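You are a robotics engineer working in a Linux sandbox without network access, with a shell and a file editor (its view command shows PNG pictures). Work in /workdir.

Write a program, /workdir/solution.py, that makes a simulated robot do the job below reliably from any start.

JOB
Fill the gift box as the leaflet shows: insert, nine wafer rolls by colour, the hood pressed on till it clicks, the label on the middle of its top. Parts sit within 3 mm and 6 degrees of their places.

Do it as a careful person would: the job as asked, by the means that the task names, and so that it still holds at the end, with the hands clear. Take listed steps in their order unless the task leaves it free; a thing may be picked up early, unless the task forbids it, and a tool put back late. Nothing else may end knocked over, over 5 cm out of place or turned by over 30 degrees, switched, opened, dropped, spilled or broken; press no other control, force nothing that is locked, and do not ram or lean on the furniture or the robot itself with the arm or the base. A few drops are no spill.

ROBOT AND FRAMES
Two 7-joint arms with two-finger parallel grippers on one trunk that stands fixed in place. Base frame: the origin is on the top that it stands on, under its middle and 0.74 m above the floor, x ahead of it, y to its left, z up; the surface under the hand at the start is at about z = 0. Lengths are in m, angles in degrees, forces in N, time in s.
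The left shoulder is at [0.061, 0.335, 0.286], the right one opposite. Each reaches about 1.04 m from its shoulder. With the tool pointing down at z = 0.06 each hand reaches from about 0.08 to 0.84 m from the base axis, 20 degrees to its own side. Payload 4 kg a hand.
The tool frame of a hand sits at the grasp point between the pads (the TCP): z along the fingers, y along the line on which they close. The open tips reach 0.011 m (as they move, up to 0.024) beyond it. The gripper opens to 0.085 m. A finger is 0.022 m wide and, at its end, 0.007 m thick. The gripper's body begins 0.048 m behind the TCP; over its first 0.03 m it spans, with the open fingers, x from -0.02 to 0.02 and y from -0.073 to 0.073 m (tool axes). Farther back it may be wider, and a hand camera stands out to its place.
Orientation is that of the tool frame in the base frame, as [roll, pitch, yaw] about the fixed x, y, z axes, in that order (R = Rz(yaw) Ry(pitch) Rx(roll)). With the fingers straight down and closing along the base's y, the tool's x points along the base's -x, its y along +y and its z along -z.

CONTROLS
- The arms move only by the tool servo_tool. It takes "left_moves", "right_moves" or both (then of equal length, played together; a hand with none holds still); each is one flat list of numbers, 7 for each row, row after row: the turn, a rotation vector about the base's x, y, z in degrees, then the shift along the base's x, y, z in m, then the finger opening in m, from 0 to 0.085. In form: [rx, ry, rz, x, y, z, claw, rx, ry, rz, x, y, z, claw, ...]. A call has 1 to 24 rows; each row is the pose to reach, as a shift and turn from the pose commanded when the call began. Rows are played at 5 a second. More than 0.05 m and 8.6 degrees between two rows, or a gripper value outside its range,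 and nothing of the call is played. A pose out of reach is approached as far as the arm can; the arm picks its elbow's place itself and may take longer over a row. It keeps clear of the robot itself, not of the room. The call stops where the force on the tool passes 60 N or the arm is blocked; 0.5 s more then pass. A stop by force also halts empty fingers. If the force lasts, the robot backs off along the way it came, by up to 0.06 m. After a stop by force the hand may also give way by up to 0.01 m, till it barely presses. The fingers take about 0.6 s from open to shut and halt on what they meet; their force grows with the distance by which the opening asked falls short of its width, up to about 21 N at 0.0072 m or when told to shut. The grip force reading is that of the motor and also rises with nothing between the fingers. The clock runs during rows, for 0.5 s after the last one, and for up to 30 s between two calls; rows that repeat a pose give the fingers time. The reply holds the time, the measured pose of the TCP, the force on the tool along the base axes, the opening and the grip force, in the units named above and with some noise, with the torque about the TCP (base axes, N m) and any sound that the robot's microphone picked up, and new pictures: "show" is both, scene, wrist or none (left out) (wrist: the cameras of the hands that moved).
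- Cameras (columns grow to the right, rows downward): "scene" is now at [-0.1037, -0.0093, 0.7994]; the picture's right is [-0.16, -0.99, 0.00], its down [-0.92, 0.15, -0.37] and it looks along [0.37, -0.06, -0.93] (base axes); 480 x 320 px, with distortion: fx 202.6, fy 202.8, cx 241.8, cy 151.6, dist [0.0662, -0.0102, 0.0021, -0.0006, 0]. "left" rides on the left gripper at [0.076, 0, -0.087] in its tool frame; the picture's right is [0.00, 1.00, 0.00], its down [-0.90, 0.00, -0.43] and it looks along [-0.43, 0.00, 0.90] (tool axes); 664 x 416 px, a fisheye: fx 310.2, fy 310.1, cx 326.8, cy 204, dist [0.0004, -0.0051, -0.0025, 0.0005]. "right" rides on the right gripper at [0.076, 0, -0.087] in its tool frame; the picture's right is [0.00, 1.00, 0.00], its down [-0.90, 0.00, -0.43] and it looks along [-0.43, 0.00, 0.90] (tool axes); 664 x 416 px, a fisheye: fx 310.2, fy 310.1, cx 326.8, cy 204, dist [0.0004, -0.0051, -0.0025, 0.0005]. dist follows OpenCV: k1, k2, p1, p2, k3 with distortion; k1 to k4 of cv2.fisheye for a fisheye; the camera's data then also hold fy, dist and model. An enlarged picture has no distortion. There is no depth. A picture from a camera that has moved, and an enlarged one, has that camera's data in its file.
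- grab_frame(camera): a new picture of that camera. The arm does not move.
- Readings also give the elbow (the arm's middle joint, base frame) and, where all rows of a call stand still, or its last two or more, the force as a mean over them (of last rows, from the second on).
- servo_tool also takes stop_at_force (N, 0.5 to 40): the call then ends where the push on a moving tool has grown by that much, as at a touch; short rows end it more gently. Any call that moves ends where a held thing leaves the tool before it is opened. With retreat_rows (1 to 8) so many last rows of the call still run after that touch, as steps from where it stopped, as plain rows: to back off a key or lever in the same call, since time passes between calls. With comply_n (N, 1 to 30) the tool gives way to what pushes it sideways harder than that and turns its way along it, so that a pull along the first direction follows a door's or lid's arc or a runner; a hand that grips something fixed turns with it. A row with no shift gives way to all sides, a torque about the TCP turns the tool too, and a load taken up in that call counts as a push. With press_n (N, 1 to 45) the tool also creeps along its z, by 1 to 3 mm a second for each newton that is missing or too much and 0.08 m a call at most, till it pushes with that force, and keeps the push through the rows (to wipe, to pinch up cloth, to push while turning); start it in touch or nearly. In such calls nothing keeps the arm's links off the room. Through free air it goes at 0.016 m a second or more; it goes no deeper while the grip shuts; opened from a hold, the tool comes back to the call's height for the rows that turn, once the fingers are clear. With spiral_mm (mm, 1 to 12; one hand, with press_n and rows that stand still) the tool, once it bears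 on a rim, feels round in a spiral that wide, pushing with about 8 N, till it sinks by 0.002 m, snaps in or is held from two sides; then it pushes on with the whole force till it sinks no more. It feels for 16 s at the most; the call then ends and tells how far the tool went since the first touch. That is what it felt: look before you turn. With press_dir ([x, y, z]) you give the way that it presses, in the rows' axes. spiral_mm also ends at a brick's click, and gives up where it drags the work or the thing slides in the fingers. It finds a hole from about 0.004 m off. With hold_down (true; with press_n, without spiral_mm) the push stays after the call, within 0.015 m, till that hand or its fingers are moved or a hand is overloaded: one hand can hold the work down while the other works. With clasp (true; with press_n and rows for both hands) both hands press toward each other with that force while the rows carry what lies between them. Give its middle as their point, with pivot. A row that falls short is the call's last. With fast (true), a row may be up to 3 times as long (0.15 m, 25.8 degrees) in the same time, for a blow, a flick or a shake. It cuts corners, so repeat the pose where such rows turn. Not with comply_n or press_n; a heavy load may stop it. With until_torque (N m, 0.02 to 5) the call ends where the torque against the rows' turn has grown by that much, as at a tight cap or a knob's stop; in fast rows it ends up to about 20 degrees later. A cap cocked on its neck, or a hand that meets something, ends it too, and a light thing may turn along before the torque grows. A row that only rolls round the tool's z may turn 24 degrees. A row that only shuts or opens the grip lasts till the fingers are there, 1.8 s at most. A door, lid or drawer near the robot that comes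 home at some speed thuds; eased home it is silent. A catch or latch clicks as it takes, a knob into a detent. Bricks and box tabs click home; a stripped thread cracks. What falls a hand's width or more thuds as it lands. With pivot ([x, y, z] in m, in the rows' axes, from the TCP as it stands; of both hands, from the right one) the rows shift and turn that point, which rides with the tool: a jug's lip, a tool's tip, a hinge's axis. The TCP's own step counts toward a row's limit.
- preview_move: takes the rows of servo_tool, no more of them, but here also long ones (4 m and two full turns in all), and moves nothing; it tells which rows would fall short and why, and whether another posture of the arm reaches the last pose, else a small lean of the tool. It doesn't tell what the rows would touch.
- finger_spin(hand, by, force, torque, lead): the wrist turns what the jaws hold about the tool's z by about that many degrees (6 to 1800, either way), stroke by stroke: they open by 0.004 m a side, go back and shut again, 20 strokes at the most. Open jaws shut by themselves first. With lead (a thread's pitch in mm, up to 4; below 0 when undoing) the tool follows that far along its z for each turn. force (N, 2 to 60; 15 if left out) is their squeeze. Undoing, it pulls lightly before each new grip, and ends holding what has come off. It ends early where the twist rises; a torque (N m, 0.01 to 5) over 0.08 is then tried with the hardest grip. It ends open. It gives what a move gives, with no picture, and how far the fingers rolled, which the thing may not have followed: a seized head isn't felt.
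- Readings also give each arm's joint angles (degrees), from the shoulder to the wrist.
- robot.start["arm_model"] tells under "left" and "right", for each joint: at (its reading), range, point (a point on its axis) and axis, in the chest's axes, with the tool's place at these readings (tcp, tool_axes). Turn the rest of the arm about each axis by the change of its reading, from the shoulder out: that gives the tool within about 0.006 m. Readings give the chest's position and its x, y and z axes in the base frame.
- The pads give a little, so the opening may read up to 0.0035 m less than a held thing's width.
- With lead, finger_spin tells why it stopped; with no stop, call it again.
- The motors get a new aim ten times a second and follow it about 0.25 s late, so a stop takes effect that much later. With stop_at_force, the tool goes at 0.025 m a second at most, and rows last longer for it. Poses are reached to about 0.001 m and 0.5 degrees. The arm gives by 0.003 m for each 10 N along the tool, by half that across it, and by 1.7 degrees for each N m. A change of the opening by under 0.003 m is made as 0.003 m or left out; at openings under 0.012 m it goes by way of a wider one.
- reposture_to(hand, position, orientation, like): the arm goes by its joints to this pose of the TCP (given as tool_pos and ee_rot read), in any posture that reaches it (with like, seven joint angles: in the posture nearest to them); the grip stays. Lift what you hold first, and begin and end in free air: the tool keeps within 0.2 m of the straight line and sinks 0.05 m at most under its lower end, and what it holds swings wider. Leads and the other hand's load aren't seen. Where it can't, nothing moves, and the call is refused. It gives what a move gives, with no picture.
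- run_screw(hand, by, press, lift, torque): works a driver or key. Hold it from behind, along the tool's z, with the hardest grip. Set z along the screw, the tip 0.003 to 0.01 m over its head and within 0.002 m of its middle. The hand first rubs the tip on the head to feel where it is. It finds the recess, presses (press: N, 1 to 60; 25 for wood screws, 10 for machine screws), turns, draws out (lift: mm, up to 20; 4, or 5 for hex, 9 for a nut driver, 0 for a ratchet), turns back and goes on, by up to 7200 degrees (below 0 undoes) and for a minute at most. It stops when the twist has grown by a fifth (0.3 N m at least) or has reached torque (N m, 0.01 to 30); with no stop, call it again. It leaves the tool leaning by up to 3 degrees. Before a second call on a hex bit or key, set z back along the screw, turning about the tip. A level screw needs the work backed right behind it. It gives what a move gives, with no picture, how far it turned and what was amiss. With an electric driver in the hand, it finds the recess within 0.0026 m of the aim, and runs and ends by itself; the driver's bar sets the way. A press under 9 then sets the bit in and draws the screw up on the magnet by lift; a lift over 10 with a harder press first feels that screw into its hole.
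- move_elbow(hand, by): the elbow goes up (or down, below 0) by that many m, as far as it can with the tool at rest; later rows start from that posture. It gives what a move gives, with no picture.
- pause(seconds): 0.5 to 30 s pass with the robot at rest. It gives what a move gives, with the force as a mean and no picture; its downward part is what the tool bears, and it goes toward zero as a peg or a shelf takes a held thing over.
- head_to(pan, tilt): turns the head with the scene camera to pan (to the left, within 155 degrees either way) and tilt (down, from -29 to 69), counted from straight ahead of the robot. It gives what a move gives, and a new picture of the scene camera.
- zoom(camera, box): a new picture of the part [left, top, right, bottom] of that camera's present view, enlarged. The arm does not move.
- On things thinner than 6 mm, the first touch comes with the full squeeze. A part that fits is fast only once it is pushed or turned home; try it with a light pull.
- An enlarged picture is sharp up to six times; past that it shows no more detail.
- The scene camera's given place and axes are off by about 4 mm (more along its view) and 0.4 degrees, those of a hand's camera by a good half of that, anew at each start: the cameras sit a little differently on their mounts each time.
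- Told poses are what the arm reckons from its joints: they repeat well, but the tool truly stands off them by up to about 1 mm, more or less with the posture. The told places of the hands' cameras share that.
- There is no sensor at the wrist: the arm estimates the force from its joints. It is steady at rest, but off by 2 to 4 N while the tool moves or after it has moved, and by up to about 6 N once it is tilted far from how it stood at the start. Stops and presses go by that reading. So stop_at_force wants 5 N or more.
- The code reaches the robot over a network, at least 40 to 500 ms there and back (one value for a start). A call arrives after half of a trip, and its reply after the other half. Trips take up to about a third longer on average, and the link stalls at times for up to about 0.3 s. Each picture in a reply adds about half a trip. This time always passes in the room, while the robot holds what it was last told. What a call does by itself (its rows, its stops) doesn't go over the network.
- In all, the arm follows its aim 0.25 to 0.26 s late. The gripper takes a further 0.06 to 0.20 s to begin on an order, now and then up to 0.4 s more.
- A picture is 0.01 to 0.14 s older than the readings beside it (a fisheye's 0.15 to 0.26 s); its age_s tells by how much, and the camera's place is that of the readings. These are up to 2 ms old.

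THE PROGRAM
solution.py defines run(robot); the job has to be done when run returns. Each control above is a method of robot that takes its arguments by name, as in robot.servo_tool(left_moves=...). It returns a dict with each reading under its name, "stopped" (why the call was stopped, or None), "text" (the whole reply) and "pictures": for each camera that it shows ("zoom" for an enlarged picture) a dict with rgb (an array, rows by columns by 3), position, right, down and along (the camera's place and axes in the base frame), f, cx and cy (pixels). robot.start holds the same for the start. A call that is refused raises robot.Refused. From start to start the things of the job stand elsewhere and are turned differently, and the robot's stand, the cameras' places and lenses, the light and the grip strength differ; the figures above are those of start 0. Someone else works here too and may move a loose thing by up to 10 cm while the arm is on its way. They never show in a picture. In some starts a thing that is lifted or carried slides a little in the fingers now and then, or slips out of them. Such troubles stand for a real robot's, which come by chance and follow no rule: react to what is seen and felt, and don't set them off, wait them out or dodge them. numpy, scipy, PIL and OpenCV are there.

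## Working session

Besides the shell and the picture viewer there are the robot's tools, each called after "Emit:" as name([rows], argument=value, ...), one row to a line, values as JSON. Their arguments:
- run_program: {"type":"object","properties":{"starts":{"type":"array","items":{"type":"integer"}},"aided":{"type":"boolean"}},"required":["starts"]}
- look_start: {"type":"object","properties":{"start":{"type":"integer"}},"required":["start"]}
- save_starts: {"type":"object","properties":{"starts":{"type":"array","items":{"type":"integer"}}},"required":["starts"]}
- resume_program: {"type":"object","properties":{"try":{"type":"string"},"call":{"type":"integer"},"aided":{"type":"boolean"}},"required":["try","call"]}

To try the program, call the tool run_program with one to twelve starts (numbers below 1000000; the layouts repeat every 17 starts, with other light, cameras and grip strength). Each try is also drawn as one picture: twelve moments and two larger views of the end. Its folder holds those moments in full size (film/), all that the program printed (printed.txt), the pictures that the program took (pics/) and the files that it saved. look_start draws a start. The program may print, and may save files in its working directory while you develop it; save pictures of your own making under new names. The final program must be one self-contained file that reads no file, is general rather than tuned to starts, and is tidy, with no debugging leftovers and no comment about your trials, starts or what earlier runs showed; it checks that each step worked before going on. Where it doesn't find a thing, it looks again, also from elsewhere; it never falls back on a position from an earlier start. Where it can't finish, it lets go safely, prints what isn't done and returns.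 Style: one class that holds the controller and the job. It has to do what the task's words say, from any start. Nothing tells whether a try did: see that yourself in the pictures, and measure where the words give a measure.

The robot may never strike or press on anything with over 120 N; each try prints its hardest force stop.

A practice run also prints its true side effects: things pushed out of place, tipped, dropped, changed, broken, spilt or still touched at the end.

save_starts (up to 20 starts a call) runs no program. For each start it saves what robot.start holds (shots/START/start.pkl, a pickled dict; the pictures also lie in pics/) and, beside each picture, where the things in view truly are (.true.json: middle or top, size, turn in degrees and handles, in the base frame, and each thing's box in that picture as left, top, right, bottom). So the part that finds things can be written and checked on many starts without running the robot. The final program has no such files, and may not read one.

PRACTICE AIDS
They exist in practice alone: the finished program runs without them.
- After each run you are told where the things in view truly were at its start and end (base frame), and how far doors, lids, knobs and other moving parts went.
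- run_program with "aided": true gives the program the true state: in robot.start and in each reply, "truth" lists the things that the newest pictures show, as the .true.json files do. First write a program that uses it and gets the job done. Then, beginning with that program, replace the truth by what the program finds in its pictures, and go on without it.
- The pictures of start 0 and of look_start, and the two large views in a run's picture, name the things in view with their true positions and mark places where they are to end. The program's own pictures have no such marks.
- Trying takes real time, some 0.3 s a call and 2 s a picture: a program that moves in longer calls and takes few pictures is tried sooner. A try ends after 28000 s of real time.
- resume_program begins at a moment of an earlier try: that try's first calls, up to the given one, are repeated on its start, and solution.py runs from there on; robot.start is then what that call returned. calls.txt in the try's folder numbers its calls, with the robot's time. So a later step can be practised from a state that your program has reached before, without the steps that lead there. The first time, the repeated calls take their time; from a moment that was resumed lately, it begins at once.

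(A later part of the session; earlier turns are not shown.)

Emit:
run_program(starts=[2048,2049,2050,2051,2052,2053,2054,2055,2056,2057,2058,2059])

```text
start 2048: the program ran to its end; ended at 943 s after 487 calls; force stops 0; side effects: none; picture: runs/104_start2048/film.png
truly, at the start (base frame, m): gift box base middle [0.241, 0.013, 0.01], turned 17.0 degrees; holed insert middle [0.204, 0.194, 0.015], turned 99.0 degrees; pink wafer roll middle [0.21, -0.166, 0.048], turned -94.0 degrees; pink wafer roll middle [0.206, -0.217, 0.048], turned -94.0 degrees; pink wafer roll middle [0.202, -0.269, 0.048], turned -94.0 degrees; pink wafer roll middle [0.26, -0.169, 0.048], turned -94.0 degrees; chocolate wafer roll middle [0.256, -0.221, 0.048], turned -94.0 degrees; chocolate wafer roll middle [0.252, -0.273, 0.048], turned -94.0 degrees; green wafer roll middle [0.31, -0.173, 0.048], turned -94.0 degrees; green wafer roll middle [0.306, -0.225, 0.048], turned -94.0 degrees; green wafer roll middle [0.302, -0.277, 0.048], turned -94.0 degrees; gift label middle [0.402, 0.039, 0.046], turned -85.0 degrees; clear hood middle [0.336, 0.245, 0.043], turned -88.0 degrees; leaflet middle [0.586, -0.023, 0.133], turned -90.0 degrees; label block middle [0.428, 0.041, 0.023], turned -85.0 degrees; roll rack middle [0.256, -0.221, 0.015], turned -94.0 degrees
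truly, at the end (base frame, m): gift box base middle [0.241, 0.012, 0.01], turned 17.0 degrees; holed insert middle [0.241, 0.012, 0.019], turned 17.0 degrees; pink wafer roll middle [0.253, 0.028, 0.047], turned -90.0 degrees; pink wafer roll middle [0.223, 0.02, 0.047], turned -29.0 degrees; pink wafer roll middle [0.183, -0.019, 0.047], turned 180.0 degrees; pink wafer roll middle [0.305, 0.018, 0.047], turned -79.0 degrees; chocolate wafer roll middle [0.213, -0.01, 0.047], turned -48.0 degrees; chocolate wafer roll middle [0.275, 0.009, 0.047], turned -49.0 degrees; green wafer roll middle [0.244, 0.0, 0.047], turned -60.0 degrees; green wafer roll middle [0.191, 0.009, 0.047], turned -48.0 degrees; green wafer roll middle [0.283, 0.036, 0.047], turned -50.0 degrees; gift label middle [0.24, 0.012, 0.096], turned 14.0 degrees; clear hood middle [0.241, 0.012, 0.053], turned -163.0 degrees; tea towel middle [0.224, 0.57, 0.023], its own corners [[0.286, 0.671, 0.034], [0.172, 0.653, 0.001], [0.217, 0.522, 0.058], [0.32, 0.506, 0.005]], 26% lying open; roll rack middle [0.256, -0.221, 0.015], turned -94.0 degrees
The gift box is filled, shut and labelled.

start 2049: the program ran to its end; ended at 859 s after 465 calls; force stops 0; side effects: none; picture: runs/104_start2049/film.png
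truly, at the start (base frame, m): gift box base middle [0.311, -0.085, 0.01], turned -28.0 degrees; holed insert middle [0.245, 0.183, 0.015], turned 78.0 degrees; pink wafer roll middle [0.265, -0.268, 0.048], turned -90.0 degrees; pink wafer roll middle [0.265, -0.32, 0.048], turned -90.0 degrees; pink wafer roll middle [0.265, -0.372, 0.048], turned -90.0 degrees; pink wafer roll middle [0.315, -0.268, 0.048], turned -90.0 degrees; chocolate wafer roll middle [0.315, -0.32, 0.048], turned -90.0 degrees; chocolate wafer roll middle [0.315, -0.372, 0.048], turned -90.0 degrees; green wafer roll middle [0.365, -0.268, 0.048], turned -90.0 degrees; green wafer roll middle [0.365, -0.32, 0.048], turned -90.0 degrees; green wafer roll middle [0.365, -0.372, 0.048], turned -90.0 degrees; gift label middle [0.448, 0.015, 0.046], turned -100.0 degrees; clear hood middle [0.35, 0.142, 0.043], turned -99.0 degrees; label block middle [0.474, 0.011, 0.023], turned -100.0 degrees; roll rack middle [0.315, -0.32, 0.015], turned -90.0 degrees; leaflet middle [0.644, -0.022, 0.133], turned -90.0 degrees
truly, at the end (base frame, m): gift box base middle [0.311, -0.084, 0.01], turned -28.0 degrees; holed insert middle [0.311, -0.084, 0.019], turned 152.0 degrees; pink wafer roll middle [0.26, -0.044, 0.047], turned -43.0 degrees; pink wafer roll middle [0.32, -0.103, 0.047], turned -58.0 degrees; pink wafer roll middle [0.291, -0.088, 0.047], turned -43.0 degrees; pink wafer roll middle [0.374, -0.103, 0.047], turned -73.0 degrees; chocolate wafer roll middle [0.289, -0.058, 0.047], turned -43.0 degrees; chocolate wafer roll middle [0.345, -0.088, 0.047], turned -44.0 degrees; green wafer roll middle [0.317, -0.073, 0.047], turned -58.0 degrees; green wafer roll middle [0.348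, -0.118, 0.047], turned -58.0 degrees; green wafer roll middle [0.263, -0.073, 0.047], turned -43.0 degrees; gift label middle [0.311, -0.086, 0.096], turned 153.0 degrees; clear hood middle [0.311, -0.084, 0.053], turned -28.0 degrees; tea towel middle [0.274, 0.469, 0.023], its own corners [[0.337, 0.571, 0.034], [0.222, 0.553, 0.001], [0.267, 0.422, 0.058], [0.371, 0.406, 0.005]], 26% lying open; roll rack middle [0.315, -0.32, 0.015], turned -90.0 degrees; biscuit middle [0.308, 0.801, 0.023], turned -89.0 degrees
The gift box is filled, shut and labelled.

start 2050: the program ran to its end; ended at 831 s after 459 calls; force stops 0; side effects: none; picture: runs/104_start2050/film.png
truly, at the start (base frame, m): gift box base middle [0.269, 0.012, 0.01], turned 178.0 degrees; holed insert middle [0.202, 0.268, 0.015], turned 119.0 degrees; pink wafer roll middle [0.215, -0.168, 0.048], turned -90.0 degrees; pink wafer roll middle [0.215, -0.22, 0.048], turned -90.0 degrees; pink wafer roll middle [0.215, -0.272, 0.048], turned -90.0 degrees; pink wafer roll middle [0.265, -0.168, 0.048], turned -90.0 degrees; chocolate wafer roll middle [0.265, -0.22, 0.048], turned -90.0 degrees; chocolate wafer roll middle [0.265, -0.272, 0.048], turned -90.0 degrees; green wafer roll middle [0.315, -0.168, 0.048], turned -90.0 degrees; green wafer roll middle [0.315, -0.22, 0.048], turned -90.0 degrees; green wafer roll middle [0.315, -0.272, 0.048], turned -90.0 degrees; gift label middle [0.387, 0.034, 0.046], turned -96.0 degrees; clear hood middle [0.338, 0.235, 0.043], turned -82.0 degrees; leaflet middle [0.567, -0.002, 0.133], turned -88.0 degrees; label block middle [0.412, 0.032, 0.023], turned -96.0 degrees; roll rack middle [0.265, -0.22, 0.015],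 turned -90.0 degrees
truly, at the end (base frame, m): gift box base middle [0.269, 0.014, 0.01], turned 177.0 degrees; holed insert middle [0.269, 0.013, 0.019], turned 177.0 degrees; pink wafer roll middle [0.335, 0.023, 0.047], turned -108.0 degrees; pink wafer roll middle [0.285, 0.0, 0.047], turned 147.0 degrees; pink wafer roll middle [0.253, 0.001, 0.047], turned 162.0 degrees; pink wafer roll middle [0.207, 0.028, 0.047], turned -62.0 degrees; chocolate wafer roll middle [0.302, 0.025, 0.047], turned -62.0 degrees; chocolate wafer roll middle [0.238, 0.028, 0.047], turned -17.0 degrees; green wafer roll middle [0.271, 0.026, 0.047], turned -62.0 degrees; green wafer roll middle [0.221, 0.003, 0.047], turned -48.0 degrees; green wafer roll middle [0.316, -0.001, 0.047], turned -48.0 degrees; gift label middle [0.268, 0.013, 0.096], turned 162.0 degrees; clear hood middle [0.269, 0.014, 0.053], turned -2.0 degrees; tea towel middle [0.224, 0.57, 0.023], its own corners [[0.286, 0.671, 0.034], [0.172, 0.653, 0.001], [0.217, 0.522, 0.058], [0.32, 0.506, 0.005]], 26% lying open; roll rack middle [0.265, -0.22, 0.015], turned -90.0 degrees
The gift box is filled, shut and labelled.

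start 2051: the program ran to its end; ended at 962 s after 453 calls; force stops 0; side effects: none; picture: runs/104_start2051/film.png
truly, at the start (base frame, m): gift box base middle [0.272, 0.004, 0.01], turned 122.0 degrees; holed insert middle [0.213, 0.228, 0.015], turned 81.0 degrees; pink wafer roll middle [0.215, -0.168, 0.048], turned -90.0 degrees; pink wafer roll middle [0.215, -0.22, 0.048], turned -90.0 degrees; pink wafer roll middle [0.215, -0.272, 0.048], turned -90.0 degrees; pink wafer roll middle [0.265, -0.168, 0.048], turned -90.0 degrees; chocolate wafer roll middle [0.265, -0.22, 0.048], turned -90.0 degrees; chocolate wafer roll middle [0.265, -0.272, 0.048], turned -90.0 degrees; green wafer roll middle [0.315, -0.168, 0.048], turned -90.0 degrees; green wafer roll middle [0.315, -0.22, 0.048], turned -90.0 degrees; green wafer roll middle [0.315, -0.272, 0.048], turned -90.0 degrees; gift label middle [0.381, 0.076, 0.046], turned -105.0 degrees; clear hood middle [0.338, 0.246, 0.043], turned -98.0 degrees; leaflet middle [0.573, 0.01, 0.133], turned -94.0 degrees; label block middle [0.406, 0.069, 0.023], turned -105.0 degrees; roll rack middle [0.265, -0.22, 0.015], turned -90.0 degrees
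truly, at the end (base frame, m): gift box base middle [0.273, 0.005, 0.01], turned 122.0 degrees; holed insert middle [0.274, 0.005, 0.019], turned 122.0 degrees; pink wafer roll middle [0.318, -0.043, 0.047], turned -103.0 degrees; pink wafer roll middle [0.25, 0.065, 0.047], turned -87.0 degrees; pink wafer roll middle [0.254, 0.011, 0.047], turned 93.0 degrees; pink wafer roll middle [0.272, -0.016, 0.047], turned -73.0 degrees; chocolate wafer roll middle [0.267, 0.037, 0.047], turned -57.0 degrees; chocolate wafer roll middle [0.301, -0.016, 0.047], turned -73.0 degrees; green wafer roll middle [0.238, 0.039, 0.047], turned -58.0 degrees; green wafer roll middle [0.285, 0.011, 0.047], turned -58.0 degrees; green wafer roll middle [0.289, -0.042, 0.047], turned -42.0 degrees; gift label middle [0.274, 0.004, 0.096], turned 140.0 degrees; clear hood middle [0.273, 0.005, 0.053], turned -58.0 degrees; tea towel middle [0.224, 0.57, 0.023], its own corners [[0.286, 0.671, 0.034], [0.172, 0.653, 0.001], [0.217, 0.522, 0.058], [0.32, 0.506, 0.005]], 26% lying open; roll rack middle [0.265, -0.22, 0.015], turned -90.0 degrees
The gift box is filled, shut and labelled.

start 2052: the program ran to its end; ended at 810 s after 443 calls; force stops 0; side effects: none; picture: runs/104_start2052/film.png
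truly, at the start (base frame, m): gift box base middle [0.241, 0.054, 0.01], turned 10.0 degrees; holed insert middle [0.18, 0.302, 0.015], turned -87.0 degrees; pink wafer roll middle [0.215, -0.068, 0.048], turned -90.0 degrees; pink wafer roll middle [0.215, -0.12, 0.048], turned -90.0 degrees; pink wafer roll middle [0.215, -0.172, 0.048], turned -90.0 degrees; pink wafer roll middle [0.265, -0.068, 0.048], turned -90.0 degrees; chocolate wafer roll middle [0.265, -0.12, 0.048], turned -90.0 degrees; chocolate wafer roll middle [0.265, -0.172, 0.048], turned -90.0 degrees; green wafer roll middle [0.315, -0.068, 0.048], turned -90.0 degrees; green wafer roll middle [0.315, -0.12, 0.048], turned -90.0 degrees; green wafer roll middle [0.315, -0.172, 0.048], turned -90.0 degrees; gift label middle [0.387, 0.157, 0.046], turned -103.0 degrees; clear hood middle [0.334, 0.293, 0.043], turned -36.0 degrees; leaflet middle [0.585, 0.195, 0.133], turned -88.0 degrees; label block middle [0.412, 0.151, 0.023], turned -103.0 degrees; roll rack middle [0.265, -0.12, 0.015], turned -90.0 degrees
truly, at the end (base frame, m): gift box base middle [0.246, 0.054, 0.01], turned 9.0 degrees; holed insert middle [0.246, 0.054, 0.019], turned 9.0 degrees; pink wafer roll middle [0.23, 0.064, 0.047], turned -85.0 degrees; pink wafer roll middle [0.312, 0.054, 0.047], turned -81.0 degrees; pink wafer roll middle [0.185, 0.032, 0.047], turned -66.0 degrees; pink wafer roll middle [0.261, 0.069, 0.047], turned -81.0 degrees; chocolate wafer roll middle [0.217, 0.038, 0.047], turned -65.0 degrees; chocolate wafer roll middle [0.28, 0.048, 0.047], turned -66.0 degrees; green wafer roll middle [0.198, 0.059, 0.047], turned -66.0 degrees; green wafer roll middle [0.248, 0.042, 0.047],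 turned -65.0 degrees; green wafer roll middle [0.293, 0.074, 0.047], turned -65.0 degrees; gift label middle [0.246, 0.053, 0.096], turned 32.0 degrees; clear hood middle [0.246, 0.054, 0.053], turned 9.0 degrees; tea towel middle [0.224, 0.67, 0.023], its own corners [[0.286, 0.771, 0.034], [0.172, 0.753, 0.001], [0.217, 0.622, 0.058], [0.32, 0.606, 0.005]], 26% lying open; roll rack middle [0.265, -0.12, 0.015], turned -90.0 degrees
The gift box is filled, shut and labelled.

start 2053: the program ran to its end; ended at 929 s after 472 calls; force stops 0; side effects: none; picture: runs/104_start2053/film.png
truly, at the start (base frame, m): gift box base middle [0.197, 0.014, 0.01], turned 137.0 degrees; holed insert middle [0.162, 0.322, 0.015], turned 79.0 degrees; pink wafer roll middle [0.165, -0.118, 0.048], turned -90.0 degrees; pink wafer roll middle [0.165, -0.17, 0.048], turned -90.0 degrees; pink wafer roll middle [0.165, -0.222, 0.048], turned -90.0 degrees; pink wafer roll middle [0.215, -0.118, 0.048], turned -90.0 degrees; chocolate wafer roll middle [0.215, -0.17, 0.048], turned -90.0 degrees; chocolate wafer roll middle [0.215, -0.222, 0.048], turned -90.0 degrees; green wafer roll middle [0.265, -0.118, 0.048], turned -90.0 degrees; green wafer roll middle [0.265, -0.17, 0.048], turned -90.0 degrees; green wafer roll middle [0.265, -0.222, 0.048], turned -90.0 degrees; gift label middle [0.342, 0.103, 0.046], turned -81.0 degrees; clear hood middle [0.281, 0.342, 0.043], turned 102.0 degrees; leaflet middle [0.528, 0.086, 0.133], turned -88.0 degrees; label block middle [0.368, 0.107, 0.023], turned -81.0 degrees; roll rack middle [0.215, -0.17, 0.015], turned -90.0 degrees
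truly, at the end (base frame, m): gift box base middle [0.193, 0.018, 0.01], turned 137.0 degrees; holed insert middle [0.194, 0.018, 0.019], turned 137.0 degrees; pink wafer roll middle [0.155, 0.071, 0.047], turned -73.0 degrees; pink wafer roll middle [0.249, -0.017, 0.047], turned -88.0 degrees; pink wafer roll middle [0.197, -0.003, 0.047], turned 92.0 degrees; pink wafer roll middle [0.173, 0.02, 0.047], turned -73.0 degrees; chocolate wafer roll middle [0.225, 0.004, 0.047], turned -87.0 degrees; chocolate wafer roll middle [0.178, 0.05, 0.047], turned -73.0 degrees; green wafer roll middle [0.202, 0.027, 0.047], turned -73.0 degrees; green wafer roll middle [0.22, -0.025, 0.047], turned -58.0 degrees; green wafer roll middle [0.15, 0.041, 0.047], turned -43.0 degrees; gift label middle [0.193, 0.018, 0.096], turned 140.0 degrees; clear hood middle [0.193, 0.018, 0.053], turned -43.0 degrees; tea towel middle [0.174, 0.619, 0.023], its own corners [[0.237, 0.721, 0.034], [0.122, 0.703, 0.001], [0.167, 0.572, 0.058], [0.271, 0.556, 0.005]], 26% lying open; roll rack middle [0.215, -0.17, 0.015], turned -90.0 degrees
The gift box is filled, shut and labelled.

start 2054: the program ran to its end; ended at 830 s after 443 calls; force stops 0; side effects: none; picture: runs/104_start2054/film.png
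truly, at the start (base frame, m): gift box base middle [0.32, 0.041, 0.01], turned -10.0 degrees; holed insert middle [0.243, 0.205, 0.015], turned -96.0 degrees; pink wafer roll middle [0.261, -0.17, 0.048], turned -89.0 degrees; pink wafer roll middle [0.262, -0.222, 0.048], turned -89.0 degrees; pink wafer roll middle [0.262, -0.274, 0.048], turned -89.0 degrees; pink wafer roll middle [0.311, -0.169, 0.048], turned -89.0 degrees; chocolate wafer roll middle [0.312, -0.221, 0.048], turned -89.0 degrees; chocolate wafer roll middle [0.312, -0.273, 0.048], turned -89.0 degrees; green wafer roll middle [0.361, -0.169, 0.048], turned -89.0 degrees; green wafer roll middle [0.362, -0.221, 0.048], turned -89.0 degrees; green wafer roll middle [0.362, -0.273, 0.048], turned -89.0 degrees; gift label middle [0.433, 0.047, 0.046], turned -91.0 degrees; clear hood middle [0.356, 0.249, 0.043], turned -93.0 degrees; leaflet middle [0.608, -0.006, 0.133], turned -91.0 degrees; label block middle [0.459, 0.046, 0.023], turned -91.0 degrees; roll rack middle [0.312, -0.221, 0.015], turned -89.0 degrees
truly, at the end (base frame, m): gift box base middle [0.321, 0.043, 0.01], turned -10.0 degrees; holed insert middle [0.321, 0.043, 0.019], turned 170.0 degrees; pink wafer roll middle [0.302, 0.034, 0.047], turned -69.0 degrees; pink wafer roll middle [0.26, 0.066, 0.047], turned -55.0 degrees; pink wafer roll middle [0.387, 0.045, 0.047], turned -27.0 degrees; pink wafer roll middle [0.335, 0.028, 0.047], turned -69.0 degrees; chocolate wafer roll middle [0.292, 0.062, 0.047], turned -55.0 degrees; chocolate wafer roll middle [0.356, 0.05, 0.047], turned -56.0 degrees; green wafer roll middle [0.366, 0.022, 0.047], turned -69.0 degrees; green wafer roll middle [0.324, 0.055,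 0.047], turned -55.0 degrees; green wafer roll middle [0.272, 0.039, 0.047], turned -39.0 degrees; gift label middle [0.321, 0.043, 0.096], turned 175.0 degrees; clear hood middle [0.321, 0.043, 0.053], turned -10.0 degrees; tea towel middle [0.274, 0.57, 0.023], its own corners [[0.336, 0.671, 0.034], [0.222, 0.653, 0.001], [0.267, 0.522, 0.058], [0.37, 0.506, 0.005]], 26% lying open; roll rack middle [0.312, -0.221, 0.015], turned -89.0 degrees
The gift box is filled, shut and labelled.

start 2055: the program ran to its end; ended at 850 s after 484 calls; force stops 0; side effects: none; picture: runs/104_start2055/film.png
truly, at the start (base frame, m): gift box base middle [0.237, 0.052, 0.01], turned 152.0 degrees; holed insert middle [0.188, 0.314, 0.015], turned 65.0 degrees; pink wafer roll middle [0.215, -0.118, 0.048], turned -90.0 degrees; pink wafer roll middle [0.215, -0.17, 0.048], turned -90.0 degrees; pink wafer roll middle [0.215, -0.222, 0.048], turned -90.0 degrees; pink wafer roll middle [0.265, -0.118, 0.048], turned -90.0 degrees; chocolate wafer roll middle [0.265, -0.17, 0.048], turned -90.0 degrees; chocolate wafer roll middle [0.265, -0.222, 0.048], turned -90.0 degrees; green wafer roll middle [0.315, -0.118, 0.048], turned -90.0 degrees; green wafer roll middle [0.315, -0.17, 0.048], turned -90.0 degrees; green wafer roll middle [0.315, -0.222, 0.048], turned -90.0 degrees; gift label middle [0.375, 0.086, 0.046], turned -91.0 degrees; clear hood middle [0.331, 0.282, 0.043], turned -93.0 degrees; label block middle [0.401, 0.086, 0.023], turned -91.0 degrees; leaflet middle [0.572, -0.021, 0.133], turned -86.0 degrees; roll rack middle [0.265, -0.17, 0.015], turned -90.0 degrees
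truly, at the end (base frame, m): gift box base middle [0.242, 0.052, 0.01], turned 152.0 degrees; holed insert middle [0.242, 0.053, 0.019], turned -28.0 degrees; pink wafer roll middle [0.233, 0.07, 0.047], turned -74.0 degrees; pink wafer roll middle [0.18, 0.071, 0.047], turned 108.0 degrees; pink wafer roll middle [0.294, 0.012, 0.047], turned -58.0 degrees; pink wafer roll middle [0.262, 0.054, 0.047], turned -71.0 degrees; chocolate wafer roll middle [0.208, 0.057, 0.047], turned -58.0 degrees; chocolate wafer roll middle [0.266, 0.027, 0.047], turned -58.0 degrees; green wafer roll middle [0.206, 0.085, 0.047], turned -58.0 degrees; green wafer roll middle [0.29, 0.041, 0.047], turned -58.0 degrees; green wafer roll middle [0.237, 0.043, 0.047], turned -44.0 degrees; gift label middle [0.242, 0.052, 0.096], turned 153.0 degrees; clear hood middle [0.242, 0.052, 0.053], turned -28.0 degrees; tea towel middle [0.224, 0.619, 0.023], its own corners [[0.287, 0.721, 0.034], [0.172, 0.703, 0.001], [0.217, 0.572, 0.058], [0.321, 0.556, 0.005]], 26% lying open; roll rack middle [0.265, -0.17, 0.015], turned -90.0 degrees
The gift box is filled, shut and labelled.

start 2056: the program ran to its end; ended at 967 s after 456 calls; force stops 0; side effects: none; picture: runs/104_start2056/film.png
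truly, at the start (base frame, m): gift box base middle [0.287, -0.141, 0.01], turned -175.0 degrees; holed insert middle [0.267, 0.055, 0.015], turned 150.0 degrees; pink wafer roll middle [0.265, -0.268, 0.048], turned -90.0 degrees; pink wafer roll middle [0.265, -0.32, 0.048], turned -90.0 degrees; pink wafer roll middle [0.265, -0.372, 0.048], turned -90.0 degrees; pink wafer roll middle [0.315, -0.268, 0.048], turned -90.0 degrees; chocolate wafer roll middle [0.315, -0.32, 0.048], turned -90.0 degrees; chocolate wafer roll middle [0.315, -0.372, 0.048], turned -90.0 degrees; green wafer roll middle [0.365, -0.268, 0.048], turned -90.0 degrees; green wafer roll middle [0.365, -0.32, 0.048], turned -90.0 degrees; green wafer roll middle [0.365, -0.372, 0.048], turned -90.0 degrees; gift label middle [0.405, 0.02, 0.046], turned -123.0 degrees; clear hood middle [0.362, 0.189, 0.043], turned 171.0 degrees; leaflet middle [0.643, -0.189, 0.133], turned -90.0 degrees; label block middle [0.427, 0.006, 0.023], turned -123.0 degrees; roll rack middle [0.315, -0.32, 0.015], turned -90.0 degrees
truly, at the end (base frame, m): gift box base middle [0.287, -0.142, 0.01], turned -175.0 degrees; holed insert middle [0.286, -0.143, 0.019], turned 6.0 degrees; pink wafer roll middle [0.269, -0.132, 0.047], turned -25.0 degrees; pink wafer roll middle [0.301, -0.128, 0.047], turned -9.0 degrees; pink wafer roll middle [0.224, -0.161, 0.047], turned -24.0 degrees; pink wafer roll middle [0.35, -0.149, 0.047], turned -69.0 degrees; chocolate wafer roll middle [0.319, -0.152, 0.047], turned -55.0 degrees; chocolate wafer roll middle [0.255, -0.158, 0.047], turned -39.0 degrees; green wafer roll middle [0.237, -0.135, 0.047], turned -54.0 degrees; green wafer roll middle [0.333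, -0.126, 0.047], turned -55.0 degrees; green wafer roll middle [0.288, -0.156, 0.047], turned -40.0 degrees; gift label middle [0.286, -0.143, 0.096], turned 171.0 degrees; clear hood middle [0.287, -0.142, 0.053], turned 5.0 degrees; tea towel middle [0.274, 0.47, 0.023], its own corners [[0.336, 0.571, 0.034], [0.222, 0.553, 0.001], [0.267, 0.422, 0.058], [0.37, 0.406, 0.005]], 26% lying open; roll rack middle [0.315, -0.32, 0.015], turned -90.0 degrees; leaflet middle [0.643, -0.189, 0.133], turned -90.0 degrees
The gift box is filled, shut and labelled.

start 2057: the program ran to its end; ended at 908 s after 451 calls; force stops 0; side effects: none; picture: runs/104_start2057/film.png
truly, at the start (base frame, m): gift box base middle [0.246, -0.003, 0.01], turned 116.0 degrees; holed insert middle [0.193, 0.294, 0.015], turned -115.0 degrees; pink wafer roll middle [0.215, -0.168, 0.048], turned -90.0 degrees; pink wafer roll middle [0.215, -0.22, 0.048], turned -90.0 degrees; pink wafer roll middle [0.215, -0.272, 0.048], turned -90.0 degrees; pink wafer roll middle [0.265, -0.168, 0.048], turned -90.0 degrees; chocolate wafer roll middle [0.265, -0.22, 0.048], turned -90.0 degrees; chocolate wafer roll middle [0.265, -0.272, 0.048], turned -90.0 degrees; green wafer roll middle [0.315, -0.168, 0.048], turned -90.0 degrees; green wafer roll middle [0.315, -0.22, 0.048], turned -90.0 degrees; green wafer roll middle [0.315, -0.272, 0.048], turned -90.0 degrees; gift label middle [0.385, 0.103, 0.046], turned -104.0 degrees; clear hood middle [0.309, 0.214, 0.043], turned -93.0 degrees; leaflet middle [0.58, -0.001, 0.133], turned -88.0 degrees; label block middle [0.41, 0.097, 0.023], turned -104.0 degrees; roll rack middle [0.265, -0.22, 0.015],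 turned -90.0 degrees
truly, at the end (base frame, m): gift box base middle [0.245, -0.003, 0.01], turned 117.0 degrees; holed insert middle [0.245, -0.003, 0.019], turned -63.0 degrees; pink wafer roll middle [0.263, -0.011, 0.047], turned -108.0 degrees; pink wafer roll middle [0.249, 0.018, 0.047], turned -93.0 degrees; pink wafer roll middle [0.206, 0.049, 0.047], turned 87.0 degrees; pink wafer roll middle [0.263, -0.065, 0.047], turned -79.0 degrees; chocolate wafer roll middle [0.249, -0.037, 0.047], turned -63.0 degrees; chocolate wafer roll middle [0.22, 0.02, 0.047], turned -48.0 degrees; green wafer roll middle [0.234, -0.008, 0.047], turned -63.0 degrees; green wafer roll middle [0.234, 0.045, 0.047], turned -49.0 degrees; green wafer roll middle [0.277, -0.04, 0.047], turned -48.0 degrees; gift label middle [0.245, -0.003, 0.096], turned 136.0 degrees; clear hood middle [0.245, -0.003, 0.053], turned 117.0 degrees; tea towel middle [0.224, 0.57, 0.023], its own corners [[0.286, 0.671, 0.034], [0.172, 0.653, 0.001], [0.217, 0.522, 0.058], [0.32, 0.506, 0.005]], 26% lying open; roll rack middle [0.265, -0.22, 0.015], turned -90.0 degrees
The gift box is filled, shut and labelled.

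start 2058: the program ran to its end; ended at 838 s after 495 calls; force stops 0; side effects: none; picture: runs/104_start2058/film.png
truly, at the start (base frame, m): gift box base middle [0.293, -0.139, 0.01], turned 40.0 degrees; holed insert middle [0.23, 0.103, 0.015], turned -94.0 degrees; pink wafer roll middle [0.265, -0.268, 0.048], turned -90.0 degrees; pink wafer roll middle [0.265, -0.32, 0.048], turned -90.0 degrees; pink wafer roll middle [0.265, -0.372, 0.048], turned -90.0 degrees; pink wafer roll middle [0.315, -0.268, 0.048], turned -90.0 degrees; chocolate wafer roll middle [0.315, -0.32, 0.048], turned -90.0 degrees; chocolate wafer roll middle [0.315, -0.372, 0.048], turned -90.0 degrees; green wafer roll middle [0.365, -0.268, 0.048], turned -90.0 degrees; green wafer roll middle [0.365, -0.32, 0.048], turned -90.0 degrees; green wafer roll middle [0.365, -0.372, 0.048], turned -90.0 degrees; gift label middle [0.42, -0.031, 0.046], turned -89.0 degrees; clear hood middle [0.376, 0.118, 0.043], turned -70.0 degrees; label block middle [0.446, -0.031, 0.023], turned -89.0 degrees; leaflet middle [0.632, -0.025, 0.133], turned -90.0 degrees; roll rack middle [0.315, -0.32, 0.015], turned -90.0 degrees
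truly, at the end (base frame, m): gift box base middle [0.289, -0.144, 0.01], turned 40.0 degrees; holed insert middle [0.29, -0.144, 0.019], turned -140.0 degrees; pink wafer roll middle [0.285, -0.164, 0.047], turned -154.0 degrees; pink wafer roll middle [0.33, -0.093, 0.047], turned 25.0 degrees; pink wafer roll middle [0.233, -0.176, 0.047], turned 40.0 degrees; pink wafer roll middle [0.31, -0.143, 0.047], turned -65.0 degrees; chocolate wafer roll middle [0.257, -0.155, 0.047], turned -50.0 degrees; chocolate wafer roll middle [0.307, -0.113, 0.047], turned -34.0 degrees; green wafer roll middle [0.334, -0.122, 0.047], turned -64.0 degrees; green wafer roll middle [0.282, -0.135, 0.047], turned -49.0 degrees; green wafer roll middle [0.261, -0.184, 0.047], turned -49.0 degrees; gift label middle [0.289, -0.144, 0.096], turned 40.0 degrees; clear hood middle [0.289, -0.144, 0.053], turned -140.0 degrees; tea towel middle [0.274, 0.469, 0.023], its own corners [[0.337, 0.571, 0.034], [0.222, 0.553, 0.001], [0.267, 0.422, 0.058], [0.371, 0.406, 0.005]], 26% lying open; roll rack middle [0.315, -0.32, 0.015], turned -90.0 degrees
The gift box is filled, shut and labelled.

start 2059: the program ran to its end; ended at 915 s after 468 calls; force stops 0; side effects: none; picture: runs/104_start2059/film.png
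truly, at the start (base frame, m): gift box base middle [0.245, 0.01, 0.01], turned -46.0 degrees; holed insert middle [0.216, 0.294, 0.015], turned -84.0 degrees; pink wafer roll middle [0.215, -0.168, 0.048], turned -90.0 degrees; pink wafer roll middle [0.215, -0.22, 0.048], turned -90.0 degrees; pink wafer roll middle [0.215, -0.272, 0.048], turned -90.0 degrees; pink wafer roll middle [0.265, -0.168, 0.048], turned -90.0 degrees; chocolate wafer roll middle [0.265, -0.22, 0.048], turned -90.0 degrees; chocolate wafer roll middle [0.265, -0.272, 0.048], turned -90.0 degrees; green wafer roll middle [0.315, -0.168, 0.048], turned -90.0 degrees; green wafer roll middle [0.315, -0.22, 0.048], turned -90.0 degrees; green wafer roll middle [0.315, -0.272, 0.048], turned -90.0 degrees; gift label middle [0.362, 0.056, 0.046], turned -67.0 degrees; clear hood middle [0.298, 0.275, 0.043], turned -93.0 degrees; label block middle [0.386, 0.066, 0.023], turned -67.0 degrees; leaflet middle [0.59, -0.071, 0.133], turned -90.0 degrees; roll rack middle [0.265, -0.22, 0.015], turned -90.0 degrees
truly, at the end (base frame, m): gift box base middle [0.248, 0.012, 0.01], turned -46.0 degrees; holed insert middle [0.248, 0.012, 0.019], turned 134.0 degrees; pink wafer roll middle [0.302, -0.026, 0.047], turned -91.0 degrees; pink wafer roll middle [0.228, 0.014, 0.047], turned 89.0 degrees; pink wafer roll middle [0.251, -0.009, 0.047], turned 120.0 degrees; pink wafer roll middle [0.213, 0.066, 0.047], turned -61.0 degrees; chocolate wafer roll middle [0.279, -0.003, 0.047], turned -61.0 degrees; chocolate wafer roll middle [0.235, 0.043, 0.047], turned -63.0 degrees; green wafer roll middle [0.258, 0.02, 0.047], turned -62.0 degrees; green wafer roll middle [0.207, 0.037, 0.047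], turned -46.0 degrees; green wafer roll middle [0.274, -0.032, 0.047], turned -30.0 degrees; gift label middle [0.248, 0.012, 0.096], turned 138.0 degrees; clear hood middle [0.248, 0.012, 0.053], turned -46.0 degrees; tea towel middle [0.224, 0.569, 0.023], its own corners [[0.287, 0.671, 0.034], [0.172, 0.653, 0.001], [0.217, 0.522, 0.058], [0.321, 0.506, 0.005]], 26% lying open; roll rack middle [0.265, -0.22, 0.015], turned -90.0 degrees
The gift box is filled, shut and labelled.
```

View /workdir/runs/104_start2053/film.png

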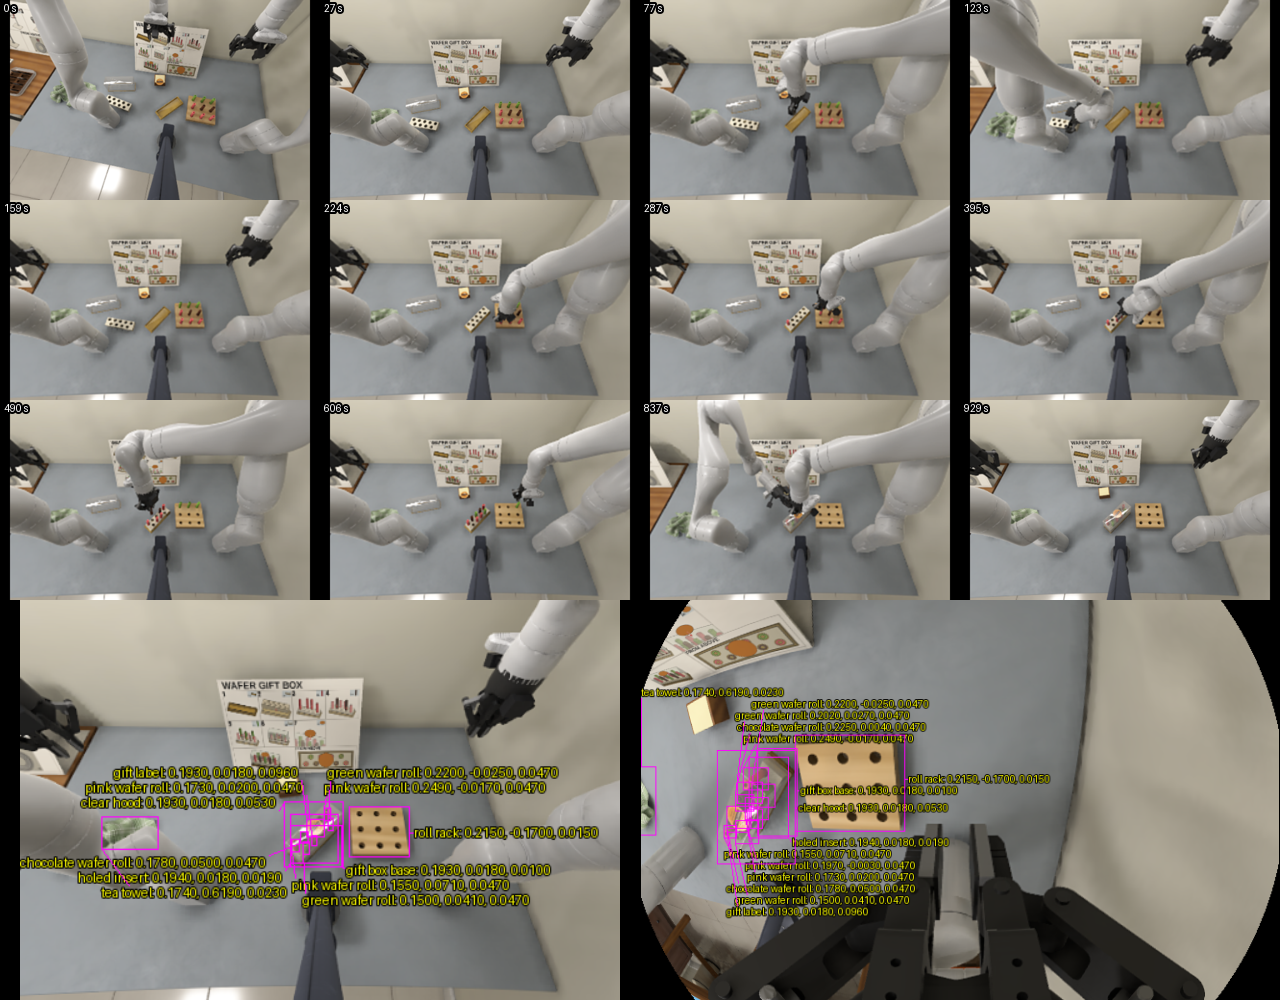

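```bash
cd /workdir; cmp solution.py dev/clean_104.py && echo same; ls runs/104_start2053/film | tr '\n' ' '; ls runs/104_start2053/pics | tail -4; cat runs/104_start2053/printed.txt; sed -n 1,66p solution.py
```

```text
same
00_0s.png 01_27s.png 02_77s.png 03_123s.png 04_159s.png 05_224s.png 06_287s.png 07_395s.png 08_490s.png 09_606s.png 10_837s.png 11_929s.png 514_zoom.json
514_zoom.png
516_zoom.json
516_zoom.png
The gift box is filled, shut and labelled.
"""Fill the wafer gift box: insert, nine rolls, hood, label.

The head camera finds the things, and each hand's own camera measures them again from close by.
Poses are 4 x 4 matrices in the base frame; a thing's origin is the middle of its underside.
"""
from contextlib import suppress
from copy import deepcopy
from itertools import product
from types import SimpleNamespace

import cv2
import numpy as np
from numpy.linalg import inv, norm
from scipy.ndimage import gaussian_filter1d
from scipy.optimize import least_squares
from scipy.spatial.distance import cdist
from scipy.spatial.transform import Rotation

HANDS = ('left', 'right')
OTHER = {'left': 'right', 'right': 'left'}

# The parts: length, width and height.
SIZE = {'base': (0.173, 0.060, 0.020), 'insert': (0.160, 0.0472, 0.030), 'hood': (0.173, 0.060, 0.086),
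        'rack': (0.160, 0.150, 0.030), 'block': (0.070, 0.060, 0.046), 'leaflet': (0.420, 0.190, 0.265),
        'fallen hood': (0.173, 0.086, 0.060)}    # on its side, the open end toward its y
SEAT = {'insert': 0.004, 'hood': 0.010}          # heights at which these rest on the base
ROLL_RADIUS, ROLL_BORE, ROLL_LENGTH, ROLL_TOP = 0.0072, 0.0041, 0.085, 0.090
HOLE_RADIUS, LABEL_RADIUS = 0.0088, 0.024
HOLES = np.array([(0.016 * (i - 4), 0.0118 if i % 2 else -0.0118) for i in range(9)])
SLOTS = np.array(list(product((-0.052, 0, 0.052), (-0.05, 0, 0.05))))
LABEL_ON_BLOCK = (0, -0.025, 0.0463)

# The leaflet's steps 3 to 5: the holes, counted along the insert, that each colour goes into.
FILLING = {'pink': (0, 3, 5, 8), 'chocolate': (2, 6), 'green': (1, 4, 7)}

# How a part goes onto the base: its leading end's shift along the base and height over its seat, and its tilt.
DIP = {'insert': ((-0.006, 0.021, 3.5), (-0.006, 0.011, 3.5), (0.0035, 0.011, 3.5),
                  (0.0025, 0.011, 0), (0.0025, 0.0008, 0)),
       'hood': ((0.003, 0.016, 3.5), (0.003, 0.005, 3.5), (-0.003, 0.005, 3.5),
                (-0.0021, 0.005, 0), (-0.0021, 0.002, 0))}

# Height and tilt of the insert on the base: seated, with one end or the other on the rim, or all on it.
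INSERT_LIES = ((0.004, 0), (0.012, 6), (0.012, -6), (0.020, 0))

ROLL_SHOWS = 0.0555                              # a seated roll stands so high above the insert
ROLL_GRIP = 0.0148                               # the opening that holds a roll, which a harder grip dents
SQUEEZE = 0.003                                  # the opening asked lies so far under a part's width
LABEL_TILT = 20                                  # the fingers hold the label at this angle to the level
LABEL_FOLD = 0.008                               # it bends so far from its middle
LABEL_DROOP = 0.0024                             # and hangs about so far under the fingers' plane

# The least score at which a thing counts as found.
SURE = {'base': 0.55, 'insert': 0.5, 'hood': 0.35, 'fallen hood': 0.55, 'rack': 0.6, 'block': 0.55}

# What is masked while a thing is sought: the base's rim looks like the hood's band, and wood like the base.
LOOKALIKE = {'hood': 'base', 'fallen hood': 'base', 'base': 'rack'}

OPEN = 0.085
DOWN = np.diag([-1.0, 1.0, -1.0, 1.0])           # fingers down, closing along y, the camera toward -x
FINGERS = 72                                     # so many of a hand's balls stand for its fingers
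CEILING = 0.10                                   # nothing on the table but the leaflet is higher
PARK = {'left': ((0.27, 0.51, 0.35), 220), 'right': ((0.32, -0.34, 0.35), 180)}

# Weights on a picture's three tones (red, yellow, light).
WARM, LIGHT, BLUE = np.array([1, 1, 0]), np.array([0, 0, 1]), np.array([-1 / 3, -2 / 3, 1])
HUE = {'pink': np.array([1, -0.3, 0]), 'chocolate': np.array([1.5, -0.4, 0]), 'green': np.array([-0.7, 0.7, 0])}
```

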